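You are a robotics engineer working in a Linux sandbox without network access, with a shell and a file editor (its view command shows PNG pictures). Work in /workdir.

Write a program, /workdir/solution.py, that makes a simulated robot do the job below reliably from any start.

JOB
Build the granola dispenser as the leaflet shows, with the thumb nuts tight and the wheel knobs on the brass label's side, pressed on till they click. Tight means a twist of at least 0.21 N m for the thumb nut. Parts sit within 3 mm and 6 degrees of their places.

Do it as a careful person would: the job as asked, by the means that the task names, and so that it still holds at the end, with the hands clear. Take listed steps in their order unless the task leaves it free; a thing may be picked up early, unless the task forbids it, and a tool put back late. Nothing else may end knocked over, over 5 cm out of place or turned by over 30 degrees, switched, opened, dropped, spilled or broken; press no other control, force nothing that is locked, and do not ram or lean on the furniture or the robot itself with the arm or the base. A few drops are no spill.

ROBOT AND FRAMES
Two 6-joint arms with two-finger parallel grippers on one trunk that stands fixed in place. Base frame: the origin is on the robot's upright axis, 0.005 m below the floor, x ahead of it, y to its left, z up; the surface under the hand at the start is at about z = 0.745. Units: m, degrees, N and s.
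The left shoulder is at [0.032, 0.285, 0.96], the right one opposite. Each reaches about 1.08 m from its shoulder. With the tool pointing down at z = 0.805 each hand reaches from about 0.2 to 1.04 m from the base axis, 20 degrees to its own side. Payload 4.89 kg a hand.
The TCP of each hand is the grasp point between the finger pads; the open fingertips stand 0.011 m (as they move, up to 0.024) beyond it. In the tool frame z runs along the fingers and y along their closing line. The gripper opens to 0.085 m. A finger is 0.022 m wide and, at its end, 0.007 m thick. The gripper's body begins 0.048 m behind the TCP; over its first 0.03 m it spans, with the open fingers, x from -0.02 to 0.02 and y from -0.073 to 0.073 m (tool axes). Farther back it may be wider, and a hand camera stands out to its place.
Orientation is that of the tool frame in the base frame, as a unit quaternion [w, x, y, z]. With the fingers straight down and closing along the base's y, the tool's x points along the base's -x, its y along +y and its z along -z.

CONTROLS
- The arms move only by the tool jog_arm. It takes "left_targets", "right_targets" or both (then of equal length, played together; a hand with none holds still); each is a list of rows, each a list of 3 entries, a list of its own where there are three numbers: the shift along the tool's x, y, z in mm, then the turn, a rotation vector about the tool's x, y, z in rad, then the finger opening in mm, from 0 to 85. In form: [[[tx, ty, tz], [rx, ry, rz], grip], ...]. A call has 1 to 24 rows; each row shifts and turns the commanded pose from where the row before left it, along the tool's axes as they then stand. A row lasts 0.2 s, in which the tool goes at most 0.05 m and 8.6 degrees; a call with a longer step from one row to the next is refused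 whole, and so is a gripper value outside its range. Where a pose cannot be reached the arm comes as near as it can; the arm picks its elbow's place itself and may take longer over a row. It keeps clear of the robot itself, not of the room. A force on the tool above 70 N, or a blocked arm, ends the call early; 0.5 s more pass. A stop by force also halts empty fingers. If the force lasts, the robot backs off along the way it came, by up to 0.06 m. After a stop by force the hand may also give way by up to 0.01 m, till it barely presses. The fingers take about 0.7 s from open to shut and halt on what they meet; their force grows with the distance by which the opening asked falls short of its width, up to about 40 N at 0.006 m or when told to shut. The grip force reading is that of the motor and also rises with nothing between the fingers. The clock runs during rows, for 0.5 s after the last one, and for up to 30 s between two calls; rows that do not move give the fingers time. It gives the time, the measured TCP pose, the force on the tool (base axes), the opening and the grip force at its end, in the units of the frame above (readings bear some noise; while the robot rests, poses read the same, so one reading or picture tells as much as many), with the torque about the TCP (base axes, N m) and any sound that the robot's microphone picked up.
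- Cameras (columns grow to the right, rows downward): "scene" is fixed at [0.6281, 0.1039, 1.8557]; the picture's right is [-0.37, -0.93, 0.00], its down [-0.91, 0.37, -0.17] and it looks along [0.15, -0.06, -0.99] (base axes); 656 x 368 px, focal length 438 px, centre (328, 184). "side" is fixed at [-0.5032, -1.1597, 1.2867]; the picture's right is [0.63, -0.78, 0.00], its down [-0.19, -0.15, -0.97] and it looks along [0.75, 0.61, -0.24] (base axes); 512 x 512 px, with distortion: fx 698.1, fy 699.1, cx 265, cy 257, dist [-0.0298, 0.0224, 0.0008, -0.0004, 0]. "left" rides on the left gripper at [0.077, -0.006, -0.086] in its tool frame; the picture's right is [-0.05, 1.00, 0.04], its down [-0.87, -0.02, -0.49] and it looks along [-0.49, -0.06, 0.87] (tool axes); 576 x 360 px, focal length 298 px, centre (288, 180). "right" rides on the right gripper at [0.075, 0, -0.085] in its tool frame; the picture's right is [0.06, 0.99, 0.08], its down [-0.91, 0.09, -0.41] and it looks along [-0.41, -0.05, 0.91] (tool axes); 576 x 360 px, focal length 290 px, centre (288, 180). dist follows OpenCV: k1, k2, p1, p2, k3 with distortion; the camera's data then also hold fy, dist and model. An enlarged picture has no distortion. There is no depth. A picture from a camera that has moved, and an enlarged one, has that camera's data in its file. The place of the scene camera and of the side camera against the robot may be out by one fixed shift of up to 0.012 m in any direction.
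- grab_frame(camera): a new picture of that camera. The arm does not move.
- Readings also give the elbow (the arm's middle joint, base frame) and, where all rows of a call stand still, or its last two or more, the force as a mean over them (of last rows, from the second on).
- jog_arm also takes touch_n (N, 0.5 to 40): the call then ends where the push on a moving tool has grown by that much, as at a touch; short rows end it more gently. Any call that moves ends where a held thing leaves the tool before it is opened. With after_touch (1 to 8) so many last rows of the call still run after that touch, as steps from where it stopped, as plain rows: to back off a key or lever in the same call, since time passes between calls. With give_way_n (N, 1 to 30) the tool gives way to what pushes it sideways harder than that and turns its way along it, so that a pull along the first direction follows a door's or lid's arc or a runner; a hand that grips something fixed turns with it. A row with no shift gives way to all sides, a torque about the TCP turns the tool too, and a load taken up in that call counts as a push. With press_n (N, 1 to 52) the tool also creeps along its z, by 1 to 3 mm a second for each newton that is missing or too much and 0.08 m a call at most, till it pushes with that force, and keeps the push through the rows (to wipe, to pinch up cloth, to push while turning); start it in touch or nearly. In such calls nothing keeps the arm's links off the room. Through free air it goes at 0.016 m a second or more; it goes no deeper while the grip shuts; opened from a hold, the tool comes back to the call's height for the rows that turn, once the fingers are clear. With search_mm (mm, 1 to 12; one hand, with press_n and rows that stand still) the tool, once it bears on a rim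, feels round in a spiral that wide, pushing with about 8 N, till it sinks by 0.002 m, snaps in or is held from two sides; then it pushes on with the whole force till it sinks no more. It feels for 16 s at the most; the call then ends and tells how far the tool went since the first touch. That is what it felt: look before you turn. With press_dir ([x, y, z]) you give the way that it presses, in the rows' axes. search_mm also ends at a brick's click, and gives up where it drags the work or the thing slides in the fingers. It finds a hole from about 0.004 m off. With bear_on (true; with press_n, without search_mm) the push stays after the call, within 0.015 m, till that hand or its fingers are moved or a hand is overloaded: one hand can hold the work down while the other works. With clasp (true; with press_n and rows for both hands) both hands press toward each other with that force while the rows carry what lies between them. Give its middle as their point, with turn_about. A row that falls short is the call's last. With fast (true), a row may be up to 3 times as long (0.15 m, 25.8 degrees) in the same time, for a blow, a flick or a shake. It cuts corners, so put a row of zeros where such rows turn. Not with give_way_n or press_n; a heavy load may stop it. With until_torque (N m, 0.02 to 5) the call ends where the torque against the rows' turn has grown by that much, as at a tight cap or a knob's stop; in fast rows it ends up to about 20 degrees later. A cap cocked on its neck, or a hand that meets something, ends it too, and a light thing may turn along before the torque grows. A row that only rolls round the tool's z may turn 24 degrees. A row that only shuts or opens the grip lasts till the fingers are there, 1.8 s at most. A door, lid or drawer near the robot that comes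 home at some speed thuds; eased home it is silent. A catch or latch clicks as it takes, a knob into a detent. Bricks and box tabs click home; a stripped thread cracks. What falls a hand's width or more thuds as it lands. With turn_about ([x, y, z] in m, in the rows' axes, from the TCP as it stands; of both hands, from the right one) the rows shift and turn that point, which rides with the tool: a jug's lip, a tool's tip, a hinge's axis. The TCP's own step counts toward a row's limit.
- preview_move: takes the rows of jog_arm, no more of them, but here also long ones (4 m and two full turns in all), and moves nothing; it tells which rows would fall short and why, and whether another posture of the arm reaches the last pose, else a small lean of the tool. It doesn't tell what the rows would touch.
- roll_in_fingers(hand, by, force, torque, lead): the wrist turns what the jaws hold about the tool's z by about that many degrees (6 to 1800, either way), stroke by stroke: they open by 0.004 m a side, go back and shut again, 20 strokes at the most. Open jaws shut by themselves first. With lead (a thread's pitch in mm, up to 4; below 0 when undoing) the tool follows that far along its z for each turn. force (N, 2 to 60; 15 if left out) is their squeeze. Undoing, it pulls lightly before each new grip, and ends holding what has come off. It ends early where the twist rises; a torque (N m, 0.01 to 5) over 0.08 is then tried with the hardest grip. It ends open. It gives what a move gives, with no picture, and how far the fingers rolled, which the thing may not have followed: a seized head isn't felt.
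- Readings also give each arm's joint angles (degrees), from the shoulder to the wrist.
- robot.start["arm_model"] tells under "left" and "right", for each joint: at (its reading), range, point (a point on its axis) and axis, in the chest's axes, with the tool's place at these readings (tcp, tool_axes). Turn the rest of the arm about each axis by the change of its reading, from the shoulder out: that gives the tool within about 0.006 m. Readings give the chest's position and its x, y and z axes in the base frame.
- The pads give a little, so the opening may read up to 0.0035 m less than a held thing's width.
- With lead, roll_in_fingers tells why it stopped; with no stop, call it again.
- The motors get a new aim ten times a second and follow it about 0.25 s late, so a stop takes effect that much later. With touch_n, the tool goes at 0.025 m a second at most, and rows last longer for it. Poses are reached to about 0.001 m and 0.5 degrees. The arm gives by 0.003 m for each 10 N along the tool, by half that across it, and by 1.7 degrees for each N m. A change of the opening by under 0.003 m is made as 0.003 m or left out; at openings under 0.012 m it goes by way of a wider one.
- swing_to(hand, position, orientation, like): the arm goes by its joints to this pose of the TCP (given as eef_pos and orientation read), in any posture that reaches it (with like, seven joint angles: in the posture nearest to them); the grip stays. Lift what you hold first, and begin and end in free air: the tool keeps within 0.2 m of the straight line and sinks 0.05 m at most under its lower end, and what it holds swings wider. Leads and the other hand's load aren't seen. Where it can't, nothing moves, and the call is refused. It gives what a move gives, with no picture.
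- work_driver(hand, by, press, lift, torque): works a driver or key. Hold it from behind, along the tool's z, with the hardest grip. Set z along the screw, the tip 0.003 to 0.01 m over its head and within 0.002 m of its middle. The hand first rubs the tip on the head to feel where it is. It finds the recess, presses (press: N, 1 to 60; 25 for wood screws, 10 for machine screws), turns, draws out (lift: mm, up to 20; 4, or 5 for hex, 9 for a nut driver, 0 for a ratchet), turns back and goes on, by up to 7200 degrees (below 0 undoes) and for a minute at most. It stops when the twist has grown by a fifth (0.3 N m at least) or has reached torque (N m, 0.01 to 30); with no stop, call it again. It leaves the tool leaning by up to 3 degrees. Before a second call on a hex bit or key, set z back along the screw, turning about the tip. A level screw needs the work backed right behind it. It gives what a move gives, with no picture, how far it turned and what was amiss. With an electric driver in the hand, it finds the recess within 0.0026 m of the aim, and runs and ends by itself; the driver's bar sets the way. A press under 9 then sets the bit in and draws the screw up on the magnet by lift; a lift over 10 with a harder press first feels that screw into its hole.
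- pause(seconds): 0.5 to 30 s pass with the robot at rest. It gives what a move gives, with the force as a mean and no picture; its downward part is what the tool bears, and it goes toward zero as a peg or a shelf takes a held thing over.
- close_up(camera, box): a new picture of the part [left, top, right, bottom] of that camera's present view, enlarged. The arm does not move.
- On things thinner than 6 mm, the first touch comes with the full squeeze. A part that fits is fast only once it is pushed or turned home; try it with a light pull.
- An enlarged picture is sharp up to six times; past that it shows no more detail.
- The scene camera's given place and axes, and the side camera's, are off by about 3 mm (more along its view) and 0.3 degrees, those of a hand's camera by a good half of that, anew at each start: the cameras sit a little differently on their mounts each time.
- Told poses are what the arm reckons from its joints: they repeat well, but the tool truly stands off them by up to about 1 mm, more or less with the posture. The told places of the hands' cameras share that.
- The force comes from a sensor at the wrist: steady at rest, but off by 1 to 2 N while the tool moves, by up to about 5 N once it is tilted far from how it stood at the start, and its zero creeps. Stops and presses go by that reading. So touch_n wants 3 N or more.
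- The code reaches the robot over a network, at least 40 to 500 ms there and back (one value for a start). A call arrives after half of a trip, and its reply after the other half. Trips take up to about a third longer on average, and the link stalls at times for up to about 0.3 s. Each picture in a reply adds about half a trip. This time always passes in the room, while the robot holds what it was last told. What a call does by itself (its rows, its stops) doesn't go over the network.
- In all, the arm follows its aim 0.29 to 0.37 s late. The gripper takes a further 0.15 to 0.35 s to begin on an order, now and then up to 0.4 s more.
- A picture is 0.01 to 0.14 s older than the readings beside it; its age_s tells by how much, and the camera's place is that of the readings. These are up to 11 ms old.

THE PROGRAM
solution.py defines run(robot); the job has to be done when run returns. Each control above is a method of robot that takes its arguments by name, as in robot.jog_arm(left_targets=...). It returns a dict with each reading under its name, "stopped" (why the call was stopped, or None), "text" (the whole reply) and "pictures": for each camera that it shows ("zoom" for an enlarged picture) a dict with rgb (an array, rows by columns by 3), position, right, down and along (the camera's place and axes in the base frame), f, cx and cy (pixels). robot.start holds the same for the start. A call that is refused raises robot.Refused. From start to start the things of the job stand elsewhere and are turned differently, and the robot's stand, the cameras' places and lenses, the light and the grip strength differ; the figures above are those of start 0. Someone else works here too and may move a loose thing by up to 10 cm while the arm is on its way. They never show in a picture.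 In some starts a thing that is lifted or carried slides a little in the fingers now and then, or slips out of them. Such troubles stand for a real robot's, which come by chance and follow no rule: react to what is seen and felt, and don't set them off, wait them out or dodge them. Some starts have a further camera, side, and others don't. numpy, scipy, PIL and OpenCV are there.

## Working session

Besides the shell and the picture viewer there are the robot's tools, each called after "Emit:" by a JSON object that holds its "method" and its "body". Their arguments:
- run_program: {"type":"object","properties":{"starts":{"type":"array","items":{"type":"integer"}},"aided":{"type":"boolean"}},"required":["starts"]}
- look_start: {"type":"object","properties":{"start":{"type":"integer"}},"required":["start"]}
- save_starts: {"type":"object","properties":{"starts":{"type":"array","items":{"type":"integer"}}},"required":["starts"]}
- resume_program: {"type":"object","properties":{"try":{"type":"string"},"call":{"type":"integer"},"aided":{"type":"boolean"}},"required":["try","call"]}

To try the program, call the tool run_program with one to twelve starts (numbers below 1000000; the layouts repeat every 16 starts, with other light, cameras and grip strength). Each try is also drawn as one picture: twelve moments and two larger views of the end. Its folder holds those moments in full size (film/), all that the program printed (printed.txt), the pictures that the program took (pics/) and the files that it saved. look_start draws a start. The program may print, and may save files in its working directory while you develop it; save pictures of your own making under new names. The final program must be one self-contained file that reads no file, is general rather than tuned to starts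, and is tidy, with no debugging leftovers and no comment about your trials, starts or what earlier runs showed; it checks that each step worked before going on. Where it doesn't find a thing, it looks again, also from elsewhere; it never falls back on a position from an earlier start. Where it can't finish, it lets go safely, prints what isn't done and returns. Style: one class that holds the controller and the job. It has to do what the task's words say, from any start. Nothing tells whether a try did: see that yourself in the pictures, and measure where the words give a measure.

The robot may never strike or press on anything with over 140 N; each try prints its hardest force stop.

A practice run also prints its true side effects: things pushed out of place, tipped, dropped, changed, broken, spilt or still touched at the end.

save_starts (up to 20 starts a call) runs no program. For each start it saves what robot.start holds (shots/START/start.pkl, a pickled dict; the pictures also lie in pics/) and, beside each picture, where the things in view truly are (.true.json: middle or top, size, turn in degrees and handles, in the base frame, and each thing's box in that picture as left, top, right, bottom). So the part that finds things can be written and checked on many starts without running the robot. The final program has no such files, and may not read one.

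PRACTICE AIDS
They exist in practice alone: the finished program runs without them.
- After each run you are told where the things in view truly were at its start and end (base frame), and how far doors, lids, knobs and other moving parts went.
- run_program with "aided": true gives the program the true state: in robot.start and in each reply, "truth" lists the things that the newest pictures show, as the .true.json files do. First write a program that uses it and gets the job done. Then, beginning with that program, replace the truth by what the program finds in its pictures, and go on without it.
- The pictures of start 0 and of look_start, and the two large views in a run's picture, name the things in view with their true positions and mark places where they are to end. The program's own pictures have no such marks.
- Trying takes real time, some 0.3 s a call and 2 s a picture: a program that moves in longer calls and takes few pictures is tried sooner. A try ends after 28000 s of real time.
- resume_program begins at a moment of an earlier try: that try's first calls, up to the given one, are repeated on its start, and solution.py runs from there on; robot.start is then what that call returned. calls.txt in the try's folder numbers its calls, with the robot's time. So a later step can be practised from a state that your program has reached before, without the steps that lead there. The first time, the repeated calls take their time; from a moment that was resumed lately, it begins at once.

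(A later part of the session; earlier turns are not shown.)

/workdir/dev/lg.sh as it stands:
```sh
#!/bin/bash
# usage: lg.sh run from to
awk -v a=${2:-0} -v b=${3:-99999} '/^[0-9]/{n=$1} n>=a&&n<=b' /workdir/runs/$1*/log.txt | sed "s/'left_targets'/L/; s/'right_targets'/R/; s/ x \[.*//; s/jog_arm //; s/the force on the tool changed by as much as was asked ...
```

Emit:
{"method": "run_program", "body": {"starts": [0,1,2,3,4,5,6,7,8,9,12,15]}}

```text
start 0: the program ran to its end; ended at 901 s after 560 calls; force stops 0; side effects: none; picture: runs/022_start0/film.png
truly, at the start (base frame, m): granola dispenser base middle [0.87, -0.111, 0.795], turned 166.0 degrees; bridge plate middle [0.654, -0.132, 0.75], turned -108.0 degrees; crumb dish middle [0.775, 0.147, 0.753], turned -113.0 degrees; granola chute middle [1.089, 0.275, 0.781], turned 21.0 degrees; portion wheel middle [0.838, 0.241, 0.763], turned -118.0 degrees; granola hopper middle [1.011, 0.121, 0.8], turned 37.0 degrees; hopper lid middle [0.801, -0.488, 0.758], turned -43.0 degrees; crumb dish middle [0.753, -0.276, 0.753], turned -79.0 degrees; granola chute middle [0.573, -0.447, 0.781], turned -141.0 degrees; portion wheel middle [0.871, 0.126, 0.763], turned 168.0 degrees; granola hopper middle [0.671, -0.525, 0.8], turned 70.0 degrees; hopper lid middle [1.001, -0.276, 0.758], turned 178.0 degrees; thumb nut middle [0.912, 0.335, 0.752], turned -67.0 degrees; wheel knob middle [0.775, 0.23, 0.756], turned 77.0 degrees; thumb nut middle [0.571, -0.356, 0.752], turned -83.0 degrees; wheel knob middle [0.9, -0.498, 0.756], turned 172.0 degrees
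truly, at the end (base frame, m): granola dispenser base middle [0.869, -0.112, 0.795], turned 166.0 degrees; bridge plate middle [0.869, -0.113, 0.829], turned 166.0 degrees; crumb dish middle [0.915, -0.124, 0.768], turned 166.0 degrees; granola chute middle [1.089, 0.275, 0.781], turned 21.0 degrees; portion wheel middle [0.838, 0.241, 0.763], turned -118.0 degrees; granola hopper middle [1.011, 0.121, 0.8], turned 37.0 degrees; hopper lid middle [0.801, -0.488, 0.758], turned -43.0 degrees; crumb dish middle [0.822, -0.101, 0.768], turned -14.0 degrees; granola chute middle [0.573, -0.447, 0.781], turned -141.0 degrees; portion wheel middle [0.871, 0.126, 0.763], turned 168.0 degrees; granola hopper middle [0.671, -0.525, 0.8], turned 70.0 degrees; hopper lid middle [1.001, -0.276, 0.758], turned 178.0 degrees; thumb nut middle [0.912, 0.335, 0.752], turned -67.0 degrees; wheel knob middle [0.775, 0.23, 0.756], turned 77.0 degrees; thumb nut middle [0.571, -0.356, 0.752], turned -83.0 degrees; wheel knob middle [0.9, -0.498, 0.756], turned 172.0 degrees
Trying again: the dish isn't where it was.
Trying again: the dish isn't where it was.
Trying again: the bridge isn't where it was.
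Trying again: the bridge isn't where it was.
Trying again: the bridge isn't where it was.
Trying again: the bridge isn't where it was.
Trying again: the bridge isn't where it was.
Trying again: the bridge isn't where it was.
Trying again: the bridge isn't where it was.
Trying again: the bridge isn't where it was.
Not done: drawing the base near, first nut, second nut, making ready for the chutes, first chute, second chute, first wheel, second wheel, first knob, second knob, making ready for the hoppers, first hopper, second hopper, first lid, second lid.

start 1: the program ran to its end; ended at 1496 s after 747 calls; force stops 0; side effects: none; picture: runs/022_start1/film.png
truly, at the start (base frame, m): granola dispenser base middle [0.883, -0.054, 0.793], turned -105.0 degrees; bridge plate middle [0.74, -0.011, 0.746], turned 73.0 degrees; crumb dish middle [0.903, 0.182, 0.749], turned 18.0 degrees; granola chute middle [0.961, 0.373, 0.778], turned 135.0 degrees; portion wheel middle [0.775, 0.384, 0.76], turned -125.0 degrees; granola hopper middle [0.97, 0.277, 0.799], turned 101.0 degrees; hopper lid middle [0.747, 0.476, 0.754], turned -83.0 degrees; crumb dish middle [0.651, -0.442, 0.749], turned -64.0 degrees; granola chute middle [0.904, -0.311, 0.778], turned 43.0 degrees; portion wheel middle [0.741, -0.352, 0.76], turned -100.0 degrees; granola hopper middle [1.063, -0.117, 0.799], turned 60.0 degrees; hopper lid middle [0.797, -0.458, 0.754], turned 103.0 degrees; thumb nut middle [0.935, 0.444, 0.748], turned -5.0 degrees; wheel knob middle [0.743, 0.166, 0.753], turned -108.0 degrees; thumb nut middle [0.801, -0.289, 0.748], turned 1.0 degrees; wheel knob middle [0.698, -0.301, 0.753], turned -33.0 degrees
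truly, at the end (base frame, m): granola dispenser base middle [0.861, -0.05, 0.793], turned -97.0 degrees; bridge plate middle [0.861, -0.05, 0.828], turned 83.0 degrees; crumb dish middle [0.855, -0.1, 0.765], turned -97.0 degrees; granola chute middle [0.961, 0.373, 0.778], turned 135.0 degrees; portion wheel middle [0.775, 0.384, 0.76], turned -125.0 degrees; granola hopper middle [0.97, 0.277, 0.799], turned 101.0 degrees; hopper lid middle [0.747, 0.476, 0.754], turned -83.0 degrees; crumb dish middle [0.867, -0.001, 0.765], turned 83.0 degrees; granola chute middle [0.904, -0.311, 0.778], turned 43.0 degrees; portion wheel middle [0.741, -0.352, 0.76], turned -100.0 degrees; granola hopper middle [1.063, -0.117, 0.799], turned 60.0 degrees; hopper lid middle [0.797, -0.458, 0.754], turned 103.0 degrees; thumb nut middle [0.876, 0.072, 0.843], turned -17.0 degrees; wheel knob middle [0.743, 0.166, 0.753], turned -108.0 degrees; thumb nut middle [0.682, -0.099, 0.748], turned 15.0 degrees; wheel knob middle [0.698, -0.301, 0.753], turned -33.0 degrees
Trying again: the fingers missed the dish.
Trying again: the dish isn't where it was.
Trying again: the nut slipped out of the fingers.
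Trying again: the nut isn't where it was.
Trying again: the nut doesn't go in.
Trying again: the nut doesn't go in.
Trying again: the nut doesn't go in.
Trying again: the nut doesn't go in.
Not done: first nut, second nut, making ready for the chutes, first chute, second chute, first wheel, second wheel, first knob, second knob, making ready for the hoppers, first hopper, second hopper, first lid, second lid.

start 2: the program ran to its end; ended at 1325 s after 520 calls; force stops 0; side effects: none; picture: runs/022_start2/film.png
truly, at the start (base frame, m): granola dispenser base middle [0.904, 0.167, 0.795], turned 76.0 degrees; bridge plate middle [0.667, 0.039, 0.748], turned -62.0 degrees; crumb dish middle [0.615, 0.279, 0.751], turned 0.0 degrees; granola chute middle [0.849, 0.526, 0.78], turned 75.0 degrees; portion wheel middle [0.724, 0.598, 0.762], turned -152.0 degrees; granola hopper middle [0.586, 0.504, 0.8], turned 112.0 degrees; hopper lid middle [0.993, -0.147, 0.756], turned 4.0 degrees; crumb dish middle [0.807, -0.031, 0.751], turned 106.0 degrees; granola chute middle [0.717, -0.327, 0.78], turned -118.0 degrees; portion wheel middle [0.751, -0.173, 0.762], turned -95.0 degrees; granola hopper middle [0.891, -0.336, 0.8], turned 109.0 degrees; hopper lid middle [0.708, 0.465, 0.756], turned -1.0 degrees; thumb nut middle [0.914, -0.048, 0.751], turned 29.0 degrees; wheel knob middle [0.663, 0.403, 0.755], turned 154.0 degrees; thumb nut middle [0.679, -0.25, 0.751], turned 20.0 degrees; wheel knob middle [0.743, 0.14, 0.755], turned 38.0 degrees
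truly, at the end (base frame, m): granola dispenser base middle [0.786, 0.225, 0.795], turned 142.0 degrees; bridge plate middle [0.785, 0.225, 0.829], turned 142.0 degrees; crumb dish middle [0.747, 0.254, 0.767], turned 142.0 degrees; granola chute middle [0.747, 0.255, 0.85], turned 142.0 degrees; portion wheel middle [0.752, 0.262, 0.859], turned 142.0 degrees; granola hopper middle [0.747, 0.256, 0.932], turned -38.0 degrees; hopper lid middle [0.825, 0.196, 0.995], turned 142.0 degrees; crumb dish middle [0.825, 0.194, 0.767], turned 142.0 degrees; granola chute middle [0.825, 0.195, 0.85], turned -38.0 degrees; portion wheel middle [0.83, 0.201, 0.859], turned 142.0 degrees; granola hopper middle [0.825, 0.195, 0.932], turned 142.0 degrees; hopper lid middle [0.747, 0.257, 0.995], turned -38.0 degrees; thumb nut middle [0.882, 0.15, 0.841], turned -52.0 degrees; wheel knob middle [0.851, 0.228, 0.859], turned 142.0 degrees; thumb nut middle [0.69, 0.3, 0.841], turned -15.0 degrees; wheel knob middle [0.772, 0.288, 0.859], turned -38.0 degrees
Trying again: the nut isn't where it was.
Trying again: the wheel isn't where it was.
Trying again: the knob isn't where it was.
Trying again: the knob isn't where it was.
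Trying again: the hopper isn't where it was.
Trying again: the lid slipped out of the fingers.
The dispenser is built.

start 3: the program ran to its end; ended at 1300 s after 610 calls; force stops 0; side effects: none; picture: runs/022_start3/film.png
truly, at the start (base frame, m): granola dispenser base middle [0.941, -0.336, 0.786], turned 0.0 degrees; bridge plate middle [0.721, -0.189, 0.738], turned -100.0 degrees; crumb dish middle [0.742, 0.03, 0.741], turned -24.0 degrees; granola chute middle [0.964, -0.19, 0.771], turned -5.0 degrees; portion wheel middle [0.917, 0.089, 0.752], turned -128.0 degrees; granola hopper middle [0.919, -0.087, 0.792], turned -159.0 degrees; hopper lid middle [0.907, 0.225, 0.747], turned -25.0 degrees; crumb dish middle [0.635, -0.518, 0.741], turned -147.0 degrees; granola chute middle [0.586, -0.637, 0.771], turned 87.0 degrees; portion wheel middle [0.72, -0.617, 0.752], turned -72.0 degrees; granola hopper middle [0.935, -0.629, 0.792], turned -68.0 degrees; hopper lid middle [0.785, -0.508, 0.747], turned 18.0 degrees; thumb nut middle [0.818, 0.024, 0.741], turned -55.0 degrees; wheel knob middle [0.727, -0.675, 0.745], turned -124.0 degrees; thumb nut middle [0.934, -0.762, 0.741], turned 49.0 degrees; wheel knob middle [0.825, -0.058, 0.745], turned -71.0 degrees
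truly, at the end (base frame, m): granola dispenser base middle [0.941, -0.336, 0.786], turned 0.0 degrees; bridge plate middle [0.94, -0.335, 0.822], turned -180.0 degrees; crumb dish middle [0.992, -0.335, 0.757], turned 0.0 degrees; granola chute middle [0.964, -0.19, 0.771], turned -5.0 degrees; portion wheel middle [0.917, 0.089, 0.752], turned -128.0 degrees; granola hopper middle [0.919, -0.087, 0.792], turned -159.0 degrees; hopper lid middle [0.907, 0.225, 0.747], turned -25.0 degrees; crumb dish middle [0.89, -0.335, 0.757], turned 180.0 degrees; granola chute middle [0.586, -0.637, 0.771], turned 87.0 degrees; portion wheel middle [0.72, -0.617, 0.752], turned -72.0 degrees; granola hopper middle [0.935, -0.629, 0.792], turned -68.0 degrees; hopper lid middle [0.785, -0.508, 0.747], turned 18.0 degrees; thumb nut middle [0.818, 0.024, 0.741], turned -55.0 degrees; wheel knob middle [0.727, -0.675, 0.745], turned -124.0 degrees; thumb nut middle [0.934, -0.762, 0.741], turned 49.0 degrees; wheel knob middle [0.825, -0.058, 0.745], turned -71.0 degrees
Trying again: the dish isn't where it was.
Trying again: the base isn't where it was.
Trying again: the fingers missed the dish.
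Trying again: the base isn't where it was.
Trying again: the bridge isn't where it was.
Trying again: the bridge isn't where it was.
Trying again: the bridge isn't where it was.
Trying again: the bridge isn't where it was.
Trying again: the bridge isn't where it was.
Trying again: the bridge isn't where it was.
Trying again: the bridge isn't where it was.
Trying again: the bridge isn't where it was.
Not done: drawing the base near, first nut, second nut, making ready for the chutes, first chute, second chute, first wheel, second wheel, first knob, second knob, making ready for the hoppers, first hopper, second hopper, first lid, second lid.

start 4: the program ran to its end; ended at 1516 s after 565 calls; force stops 0; side effects: none; picture: runs/022_start4/film.png
truly, at the start (base frame, m): granola dispenser base middle [0.849, -0.152, 0.787], turned -91.0 degrees; bridge plate middle [0.701, -0.1, 0.741], turned -98.0 degrees; crumb dish middle [0.75, 0.097, 0.744], turned -6.0 degrees; granola chute middle [0.999, 0.194, 0.773], turned -7.0 degrees; portion wheel middle [0.77, 0.21, 0.754], turned -98.0 degrees; granola hopper middle [1.033, -0.188, 0.793], turned -5.0 degrees; hopper lid middle [0.868, 0.098, 0.749], turned -29.0 degrees; crumb dish middle [0.689, -0.353, 0.744], turned -54.0 degrees; granola chute middle [0.926, -0.536, 0.773], turned -177.0 degrees; portion wheel middle [0.803, -0.468, 0.754], turned -73.0 degrees; granola hopper middle [0.945, -0.36, 0.793], turned 145.0 degrees; hopper lid middle [0.785, -0.369, 0.749], turned -105.0 degrees; thumb nut middle [0.686, 0.168, 0.743], turned -135.0 degrees; wheel knob middle [0.616, -0.395, 0.747], turned -108.0 degrees; thumb nut middle [0.89, 0.265, 0.743], turned 155.0 degrees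; wheel knob middle [0.754, -0.521, 0.747], turned -159.0 degrees
truly, at the end (base frame, m): granola dispenser base middle [0.849, -0.151, 0.787], turned -91.0 degrees; bridge plate middle [0.85, -0.151, 0.822], turned -91.0 degrees; crumb dish middle [0.85, -0.102, 0.759], turned 89.0 degrees; granola chute middle [0.849, -0.199, 0.842], turned -91.0 degrees; portion wheel middle [0.843, -0.101, 0.851], turned -91.0 degrees; granola hopper middle [0.85, -0.101, 0.924], turned 89.0 degrees; hopper lid middle [0.849, -0.199, 0.987], turned 89.0 degrees; crumb dish middle [0.849, -0.201, 0.759], turned -91.0 degrees; granola chute middle [0.85, -0.101, 0.842], turned -91.0 degrees; portion wheel middle [0.841, -0.2, 0.851], turned -91.0 degrees; granola hopper middle [0.849, -0.199, 0.924], turned -90.0 degrees; hopper lid middle [0.85, -0.1, 0.987], turned -91.0 degrees; thumb nut middle [0.847, -0.273, 0.834], turned 27.0 degrees; wheel knob middle [0.807, -0.199, 0.851], turned -91.0 degrees; thumb nut middle [0.852, -0.03, 0.834], turned -43.0 degrees; wheel knob middle [0.809, -0.1, 0.851], turned -91.0 degrees
Trying again: the base isn't where it was.
Trying again: the fingers missed the dish.
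Trying again: the dish isn't where it was.
Trying again: the nut isn't where it was.
Trying again: the knob isn't where it was.
Trying again: the hopper isn't where it was.
Trying again: the hopper isn't where it was.
Trying again: the lid isn't where it was.
The dispenser is built.

start 5: the program ran to its end; ended at 1489 s after 529 calls; force stops 0; side effects: none; picture: runs/022_start5/film.png
truly, at the start (base frame, m): granola dispenser base middle [0.84, 0.025, 0.786], turned -64.0 degrees; bridge plate middle [0.667, 0.006, 0.738], turned -84.0 degrees; crumb dish middle [0.776, 0.292, 0.741], turned -3.0 degrees; granola chute middle [0.684, 0.207, 0.77], turned 75.0 degrees; portion wheel middle [0.7, 0.529, 0.752], turned 131.0 degrees; granola hopper middle [0.909, 0.28, 0.791], turned 122.0 degrees; hopper lid middle [0.652, 0.372, 0.746], turned 131.0 degrees; crumb dish middle [0.98, -0.229, 0.741], turned 97.0 degrees; granola chute middle [1.036, -0.351, 0.77], turned 160.0 degrees; portion wheel middle [0.813, -0.305, 0.752], turned -85.0 degrees; granola hopper middle [0.982, 0.064, 0.791], turned 49.0 degrees; hopper lid middle [0.802, -0.22, 0.746], turned -75.0 degrees; thumb nut middle [0.586, 0.292, 0.74], turned 110.0 degrees; wheel knob middle [0.659, -0.298, 0.745], turned -88.0 degrees; thumb nut middle [0.583, 0.226, 0.74], turned -51.0 degrees; wheel knob middle [0.739, -0.424, 0.745], turned 169.0 degrees
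truly, at the end (base frame, m): granola dispenser base middle [0.815, 0.024, 0.786], turned -64.0 degrees; bridge plate middle [0.814, 0.024, 0.821], turned -64.0 degrees; crumb dish middle [0.837, -0.021, 0.757], turned -64.0 degrees; granola chute middle [0.836, -0.022, 0.841], turned 115.0 degrees; portion wheel middle [0.785, 0.065, 0.851], turned -64.0 degrees; granola hopper middle [0.792, 0.068, 0.925], turned 116.0 degrees; hopper lid middle [0.792, 0.067, 0.989], turned 116.0 degrees; crumb dish middle [0.793, 0.068, 0.757], turned -64.0 degrees; granola chute middle [0.792, 0.068, 0.841], turned -64.0 degrees; portion wheel middle [0.829, -0.025, 0.851], turned -65.0 degrees; granola hopper middle [0.837, -0.022, 0.925], turned 115.0 degrees; hopper lid middle [0.836, -0.022, 0.989], turned -65.0 degrees; thumb nut middle [0.762, 0.135, 0.833], turned 73.0 degrees; wheel knob middle [0.754, 0.051, 0.851], turned -64.0 degrees; thumb nut middle [0.869, -0.088, 0.833], turned -101.0 degrees; wheel knob middle [0.798, -0.04, 0.851], turned -65.0 degrees
Trying again: the dish isn't where it was.
Trying again: the nut isn't where it was.
Trying again: the wheel isn't where it was.
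Trying again: the knob isn't where it was.
Trying again: the fingers missed the knob.
Trying again: the hopper isn't where it was.
Trying again: the lid isn't where it was.
The dispenser is built.

start 6: the program ran to its end; ended at 534 s after 239 calls; force stops 0; side effects: none; picture: runs/022_start6/film.png
truly, at the start (base frame, m): granola dispenser base middle [0.924, 0.031, 0.801], turned 176.0 degrees; bridge plate middle [0.68, 0.022, 0.755], turned -103.0 degrees; crumb dish middle [0.767, 0.47, 0.758], turned 63.0 degrees; granola chute middle [0.634, 0.418, 0.786], turned -124.0 degrees; portion wheel middle [0.74, 0.339, 0.768], turned -109.0 degrees; granola hopper middle [0.892, 0.251, 0.807], turned 10.0 degrees; hopper lid middle [0.757, 0.245, 0.763], turned -150.0 degrees; crumb dish middle [0.695, -0.312, 0.758], turned 31.0 degrees; granola chute middle [0.844, -0.438, 0.786], turned 81.0 degrees; portion wheel middle [0.787, -0.266, 0.768], turned -93.0 degrees; granola hopper middle [1.055, -0.187, 0.807], turned -64.0 degrees; hopper lid middle [0.914, -0.184, 0.763], turned -165.0 degrees; thumb nut middle [0.675, 0.505, 0.757], turned -177.0 degrees; wheel knob middle [0.66, -0.207, 0.761], turned 106.0 degrees; thumb nut middle [0.923, 0.408, 0.757], turned -61.0 degrees; wheel knob middle [0.642, -0.524, 0.761], turned 46.0 degrees
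truly, at the end (base frame, m): granola dispenser base middle [0.924, 0.031, 0.801], turned 176.0 degrees; bridge plate middle [0.68, 0.022, 0.755], turned -103.0 degrees; crumb dish middle [0.77, 0.468, 0.758], turned 63.0 degrees; granola chute middle [0.634, 0.418, 0.786], turned -124.0 degrees; portion wheel middle [0.74, 0.339, 0.768], turned -109.0 degrees; granola hopper middle [0.892, 0.251, 0.807], turned 10.0 degrees; hopper lid middle [0.757, 0.245, 0.763], turned -150.0 degrees; crumb dish middle [0.973, 0.027, 0.773], turned 176.0 degrees; granola chute middle [0.844, -0.438, 0.786], turned 81.0 degrees; portion wheel middle [0.787, -0.266, 0.768], turned -93.0 degrees; granola hopper middle [1.055, -0.187, 0.807], turned -64.0 degrees; hopper lid middle [0.914, -0.184, 0.763], turned -165.0 degrees; thumb nut middle [0.675, 0.505, 0.757], turned -177.0 degrees; wheel knob middle [0.66, -0.207, 0.761], turned 106.0 degrees; thumb nut middle [0.923, 0.408, 0.757], turned -61.0 degrees; wheel knob middle [0.642, -0.524, 0.761], turned 46.0 degrees
Trying again: the dish isn't where it was.
Trying again: the base isn't where it was.
Trying again: the base isn't where it was.
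Trying again: the base isn't where it was.
Trying again: the base isn't where it was.
Trying again: the base isn't where it was.
Trying again: the base isn't where it was.
Not done: second dish, bridge, drawing the base near, first nut, second nut, making ready for the chutes, first chute, second chute, first wheel, second wheel, first knob, second knob, making ready for the hoppers, first hopper, second hopper, first lid, second lid.

start 7: the program ran to its end; ended at 1230 s after 681 calls; force stops 0; side effects: none; picture: runs/022_start7/film.png
truly, at the start (base frame, m): granola dispenser base middle [0.817, 0.15, 0.799], turned -79.0 degrees; bridge plate middle [0.654, 0.105, 0.752], turned -69.0 degrees; crumb dish middle [0.616, 0.385, 0.755], turned -31.0 degrees; granola chute middle [0.782, 0.493, 0.784], turned -138.0 degrees; portion wheel middle [0.722, 0.387, 0.766], turned -79.0 degrees; granola hopper middle [0.905, 0.315, 0.804], turned -46.0 degrees; hopper lid middle [0.733, 0.611, 0.76], turned -89.0 degrees; crumb dish middle [0.916, -0.095, 0.755], turned 155.0 degrees; granola chute middle [0.998, -0.163, 0.784], turned 51.0 degrees; portion wheel middle [0.88, -0.242, 0.766], turned -110.0 degrees; granola hopper middle [1.055, 0.011, 0.804], turned -159.0 degrees; hopper lid middle [1.013, 0.197, 0.76], turned -24.0 degrees; thumb nut middle [0.803, 0.383, 0.755], turned 105.0 degrees; wheel knob middle [0.817, -0.259, 0.759], turned 179.0 degrees; thumb nut middle [0.587, 0.46, 0.755], turned -120.0 degrees; wheel knob middle [0.797, -0.084, 0.759], turned 73.0 degrees
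truly, at the end (base frame, m): granola dispenser base middle [0.817, 0.151, 0.799], turned -80.0 degrees; bridge plate middle [0.818, 0.152, 0.833], turned -80.0 degrees; crumb dish middle [0.809, 0.199, 0.77], turned -80.0 degrees; granola chute middle [0.782, 0.493, 0.784], turned -138.0 degrees; portion wheel middle [0.722, 0.387, 0.766], turned -79.0 degrees; granola hopper middle [0.905, 0.315, 0.804], turned -46.0 degrees; hopper lid middle [0.733, 0.611, 0.76], turned -89.0 degrees; crumb dish middle [0.827, 0.103, 0.77], turned -80.0 degrees; granola chute middle [0.998, -0.163, 0.784], turned 51.0 degrees; portion wheel middle [0.88, -0.242, 0.766], turned -110.0 degrees; granola hopper middle [1.055, 0.011, 0.804], turned -159.0 degrees; hopper lid middle [1.013, 0.197, 0.76], turned -24.0 degrees; thumb nut middle [0.803, 0.383, 0.755], turned 105.0 degrees; wheel knob middle [0.817, -0.259, 0.759], turned 179.0 degrees; thumb nut middle [0.589, 0.459, 0.755], turned -120.0 degrees; wheel knob middle [0.797, -0.084, 0.759], turned 73.0 degrees
Trying again: the dish isn't where it was.
Trying again: the bridge isn't where it was.
Trying again: the bridge isn't where it was.
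Trying again: the bridge isn't where it was.
Trying again: a bridge is nowhere to be seen.
Trying again: a bridge is nowhere to be seen.
Trying again: a bridge is nowhere to be seen.
Trying again: a bridge is nowhere to be seen.
Trying again: a bridge is nowhere to be seen.
Not done: first nut, second nut, making ready for the chutes, first chute, second chute, first wheel, second wheel, first knob, second knob, making ready for the hoppers, first hopper, second hopper, first lid, second lid.

start 8: the program ran to its end; ended at 1265 s after 531 calls; force stops 0; side effects: none; picture: runs/022_start8/film.png
truly, at the start (base frame, m): granola dispenser base middle [0.834, 0.053, 0.796], turned -72.0 degrees; bridge plate middle [0.651, -0.156, 0.75], turned 71.0 degrees; crumb dish middle [0.69, 0.339, 0.753], turned 80.0 degrees; granola chute middle [0.955, 0.206, 0.781], turned -135.0 degrees; portion wheel middle [0.825, 0.339, 0.763], turned -106.0 degrees; granola hopper middle [0.786, 0.23, 0.801], turned -159.0 degrees; hopper lid middle [0.772, -0.3, 0.758], turned 4.0 degrees; crumb dish middle [0.634, -0.379, 0.753], turned 48.0 degrees; granola chute middle [0.865, -0.278, 0.781], turned -83.0 degrees; portion wheel middle [0.639, 0.097, 0.763], turned -77.0 degrees; granola hopper middle [0.967, -0.109, 0.801], turned 1.0 degrees; hopper lid middle [0.771, -0.175, 0.758], turned -118.0 degrees; thumb nut middle [0.914, 0.343, 0.752], turned -37.0 degrees; wheel knob middle [0.924, -0.42, 0.757], turned -121.0 degrees; thumb nut middle [0.679, 0.255, 0.752], turned 18.0 degrees; wheel knob middle [0.975, -0.29, 0.757], turned -143.0 degrees
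truly, at the end (base frame, m): granola dispenser base middle [0.832, 0.053, 0.796], turned -77.0 degrees; bridge plate middle [0.833, 0.053, 0.829], turned 102.0 degrees; crumb dish middle [0.822, 0.1, 0.768], turned -77.0 degrees; granola chute middle [0.843, 0.007, 0.848], turned -78.0 degrees; portion wheel middle [0.835, 0.005, 0.857], turned -78.0 degrees; granola hopper middle [0.824, 0.1, 0.928], turned 102.0 degrees; hopper lid middle [0.823, 0.1, 0.989], turned 102.0 degrees; crumb dish middle [0.843, 0.007, 0.768], turned 103.0 degrees; granola chute middle [0.823, 0.1, 0.848], turned -78.0 degrees; portion wheel middle [0.815, 0.099, 0.857], turned -78.0 degrees; granola hopper middle [0.843, 0.006, 0.928], turned 102.0 degrees; hopper lid middle [0.842, 0.007, 0.989], turned -78.0 degrees; thumb nut middle [0.807, 0.168, 0.84], turned -42.0 degrees; wheel knob middle [0.783, 0.093, 0.857], turned -79.0 degrees; thumb nut middle [0.859, -0.062, 0.84], turned -16.0 degrees; wheel knob middle [0.804, -0.002, 0.857], turned -78.0 degrees
Trying again: the dish isn't where it was.
Trying again: the nut isn't where it was.
Trying again: the wheel isn't where it was.
Trying again: the knob isn't where it was.
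Trying again: the fingers missed the hopper.
Trying again: the fingers missed the hopper.
Trying again: the hopper isn't where it was.
Trying again: the lid isn't where it was.
The dispenser is built.

start 9: the program ran to its end; ended at 1474 s after 779 calls; force stops 0; side effects: none; picture: runs/022_start9/film.png
truly, at the start (base frame, m): granola dispenser base middle [0.956, 0.328, 0.783], turned -168.0 degrees; bridge plate middle [0.68, 0.185, 0.735], turned -78.0 degrees; crumb dish middle [0.827, 0.765, 0.738], turned -143.0 degrees; granola chute middle [0.923, 0.641, 0.768], turned -57.0 degrees; portion wheel middle [1.007, 0.074, 0.749], turned -83.0 degrees; granola hopper middle [0.939, 0.53, 0.788], turned -57.0 degrees; hopper lid middle [0.881, 0.01, 0.743], turned -135.0 degrees; crumb dish middle [0.964, -0.183, 0.738], turned -174.0 degrees; granola chute middle [0.75, -0.165, 0.768], turned 64.0 degrees; portion wheel middle [0.662, 0.51, 0.749], turned 107.0 degrees; granola hopper middle [0.838, 0.137, 0.788], turned 89.0 degrees; hopper lid middle [0.813, 0.584, 0.743], turned 154.0 degrees; thumb nut middle [0.775, 0.435, 0.738], turned 6.0 degrees; wheel knob middle [0.84, 0.462, 0.742], turned -28.0 degrees; thumb nut middle [0.83, -0.232, 0.738], turned 145.0 degrees; wheel knob middle [0.794, -0.064, 0.742], turned -147.0 degrees
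truly, at the end (base frame, m): granola dispenser base middle [0.956, 0.328, 0.783], turned -168.0 degrees; bridge plate middle [0.955, 0.328, 0.818], turned 13.0 degrees; crumb dish middle [1.005, 0.339, 0.754], turned -168.0 degrees; granola chute middle [0.923, 0.641, 0.768], turned -57.0 degrees; portion wheel middle [1.007, 0.074, 0.749], turned -83.0 degrees; granola hopper middle [0.939, 0.53, 0.788], turned -57.0 degrees; hopper lid middle [0.881, 0.01, 0.743], turned -135.0 degrees; crumb dish middle [0.906, 0.317, 0.754], turned -168.0 degrees; granola chute middle [0.75, -0.165, 0.768], turned 64.0 degrees; portion wheel middle [0.662, 0.51, 0.749], turned 107.0 degrees; granola hopper middle [0.838, 0.137, 0.788], turned 89.0 degrees; hopper lid middle [0.813, 0.584, 0.743], turned 154.0 degrees; thumb nut middle [0.775, 0.435, 0.738], turned 6.0 degrees; wheel knob middle [0.84, 0.462, 0.742], turned -28.0 degrees; thumb nut middle [0.83, -0.232, 0.738], turned 145.0 degrees; wheel knob middle [0.794, -0.064, 0.742], turned -147.0 degrees
Trying again: the base isn't where it was.
Trying again: the dish isn't where it was.
Trying again: the dish isn't where it was.
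Trying again: the bridge isn't where it was.
Trying again: a bridge is nowhere to be seen.
Trying again: a bridge is nowhere to be seen.
Trying again: a bridge is nowhere to be seen.
Trying again: a bridge is nowhere to be seen.
Trying again: a bridge is nowhere to be seen.
Trying again: a bridge is nowhere to be seen.
Not done: bridge, drawing the base near, first nut, second nut, making ready for the chutes, first chute, second chute, first wheel, second wheel, first knob, second knob, making ready for the hoppers, first hopper, second hopper, first lid, second lid.

start 12: the program ran to its end; ended at 1137 s after 554 calls; force stops 0; side effects: none; picture: runs/022_start12/film.png
truly, at the start (base frame, m): granola dispenser base middle [0.816, -0.201, 0.78], turned -8.0 degrees; bridge plate middle [0.624, -0.156, 0.735], turned -92.0 degrees; crumb dish middle [0.685, 0.148, 0.738], turned 17.0 degrees; granola chute middle [0.917, 0.182, 0.766], turned 174.0 degrees; portion wheel middle [0.733, 0.276, 0.748], turned -72.0 degrees; granola hopper middle [0.927, 0.059, 0.785], turned -26.0 degrees; hopper lid middle [1.016, -0.085, 0.743], turned 9.0 degrees; crumb dish middle [0.797, -0.007, 0.738], turned 40.0 degrees; granola chute middle [0.706, -0.574, 0.766], turned 179.0 degrees; portion wheel middle [0.87, -0.452, 0.748], turned -62.0 degrees; granola hopper middle [0.87, -0.579, 0.785], turned -151.0 degrees; hopper lid middle [0.769, -0.383, 0.743], turned -96.0 degrees; thumb nut middle [0.657, -0.401, 0.737], turned -86.0 degrees; wheel knob middle [0.607, -0.633, 0.741], turned 52.0 degrees; thumb nut middle [0.662, 0.034, 0.737], turned -146.0 degrees; wheel knob middle [0.758, 0.362, 0.741], turned 139.0 degrees
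truly, at the end (base frame, m): granola dispenser base middle [0.783, -0.201, 0.78], turned -2.0 degrees; bridge plate middle [0.619, -0.156, 0.735], turned -92.0 degrees; crumb dish middle [0.736, -0.199, 0.753], turned -3.0 degrees; granola chute middle [0.917, 0.182, 0.766], turned 174.0 degrees; portion wheel middle [0.733, 0.276, 0.748], turned -72.0 degrees; granola hopper middle [0.927, 0.059, 0.785], turned -26.0 degrees; hopper lid middle [1.016, -0.085, 0.743], turned 9.0 degrees; crumb dish middle [0.832, -0.202, 0.753], turned -2.0 degrees; granola chute middle [0.706, -0.574, 0.766], turned 179.0 degrees; portion wheel middle [0.87, -0.452, 0.748], turned -62.0 degrees; granola hopper middle [0.87, -0.579, 0.785], turned -151.0 degrees; hopper lid middle [0.769, -0.383, 0.743], turned -96.0 degrees; thumb nut middle [0.657, -0.401, 0.737], turned -86.0 degrees; wheel knob middle [0.607, -0.633, 0.741], turned 52.0 degrees; thumb nut middle [0.662, 0.034, 0.737], turned -146.0 degrees; wheel knob middle [0.758, 0.362, 0.741], turned 139.0 degrees
Trying again: the dish doesn't go in.
Trying again: the dish doesn't go in.
Trying again: the dish doesn't go in.
Trying again: the dish doesn't go in.
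Trying again: the dish doesn't go in.
Trying again: the dish slipped out of the fingers.
Trying again: the dish isn't where it was.
Trying again: the dish doesn't go in.
Trying again: the dish doesn't go in.
Trying again: the dish doesn't go in.
Trying again: the dish doesn't go in.
Trying again: the dish doesn't go in.
Trying again: the dish doesn't go in.
Not clear of the work: the dish slipped out of the fingers.
Not done: second dish, bridge, drawing the base near, first nut, second nut, making ready for the chutes, first chute, second chute, first wheel, second wheel, first knob, second knob, making ready for the hoppers, first hopper, second hopper, first lid, second lid.

start 15: the program ran to its end; ended at 804 s after 209 calls; force stops 0; side effects: none; picture: runs/022_start15/film.png
truly, at the start (base frame, m): granola dispenser base middle [0.817, -0.075, 0.792], turned -94.0 degrees; bridge plate middle [0.642, -0.092, 0.744], turned -96.0 degrees; crumb dish middle [0.725, 0.233, 0.747], turned 106.0 degrees; granola chute middle [0.784, 0.358, 0.777], turned -100.0 degrees; portion wheel middle [0.873, 0.268, 0.758], turned -131.0 degrees; granola hopper middle [0.953, 0.161, 0.798], turned -16.0 degrees; hopper lid middle [0.834, 0.161, 0.752], turned -117.0 degrees; crumb dish middle [0.713, -0.621, 0.747], turned -164.0 degrees; granola chute middle [1.038, -0.267, 0.777], turned -10.0 degrees; portion wheel middle [0.865, -0.459, 0.758], turned -71.0 degrees; granola hopper middle [0.966, -0.18, 0.798], turned 124.0 degrees; hopper lid middle [0.75, -0.304, 0.752], turned 27.0 degrees; thumb nut middle [0.746, 0.145, 0.746], turned 62.0 degrees; wheel knob middle [0.9, 0.335, 0.751], turned -94.0 degrees; thumb nut middle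 [0.66, -0.426, 0.746], turned 164.0 degrees; wheel knob middle [0.659, -0.375, 0.751], turned 102.0 degrees
truly, at the end (base frame, m): granola dispenser base middle [0.817, -0.073, 0.792], turned -95.0 degrees; bridge plate middle [0.819, -0.072, 0.828], turned -95.0 degrees; crumb dish middle [0.814, -0.124, 0.763], turned 84.0 degrees; granola chute middle [0.823, -0.022, 0.849], turned -95.0 degrees; portion wheel middle [0.873, 0.268, 0.758], turned -131.0 degrees; granola hopper middle [0.953, 0.161, 0.798], turned -16.0 degrees; hopper lid middle [0.834, 0.161, 0.752], turned -117.0 degrees; crumb dish middle [0.822, -0.022, 0.763], turned -94.0 degrees; granola chute middle [1.038, -0.267, 0.777], turned -10.0 degrees; portion wheel middle [0.865, -0.459, 0.758], turned -71.0 degrees; granola hopper middle [0.966, -0.18, 0.798], turned 124.0 degrees; hopper lid middle [0.75, -0.304, 0.752], turned 27.0 degrees; thumb nut middle [0.808, -0.198, 0.84], turned 169.0 degrees; wheel knob middle [0.9, 0.335, 0.751], turned -94.0 degrees; thumb nut middle [0.828, 0.053, 0.84], turned 4.0 degrees; wheel knob middle [0.659, -0.375, 0.751], turned 102.0 degrees
Trying again: the dish isn't where it was.
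Trying again: the nut isn't where it was.
Trying again: no arm can bring a chute to its place.
Trying again: no arm can bring a chute to its place.
Trying again: no arm can bring a chute to its place.
Trying again: no arm can bring a chute to its place.
Trying again: no arm can bring a chute to its place.
Trying again: no arm can bring a chute to its place.
Trying again: no arm can bring a chute to its place.
Not done: second chute, first wheel, second wheel, first knob, second knob, making ready for the hoppers, first hopper, second hopper, first lid, second lid.
```

```bash
cd /workdir && W=200 dev/lg.sh 022_start2/ 0 140 | grep -v "close_up scene" | head -190
```

```text
awk: fatal: cannot open file `/workdir/runs/022_start2/*/log.txt' for reading: No such file or directory
```

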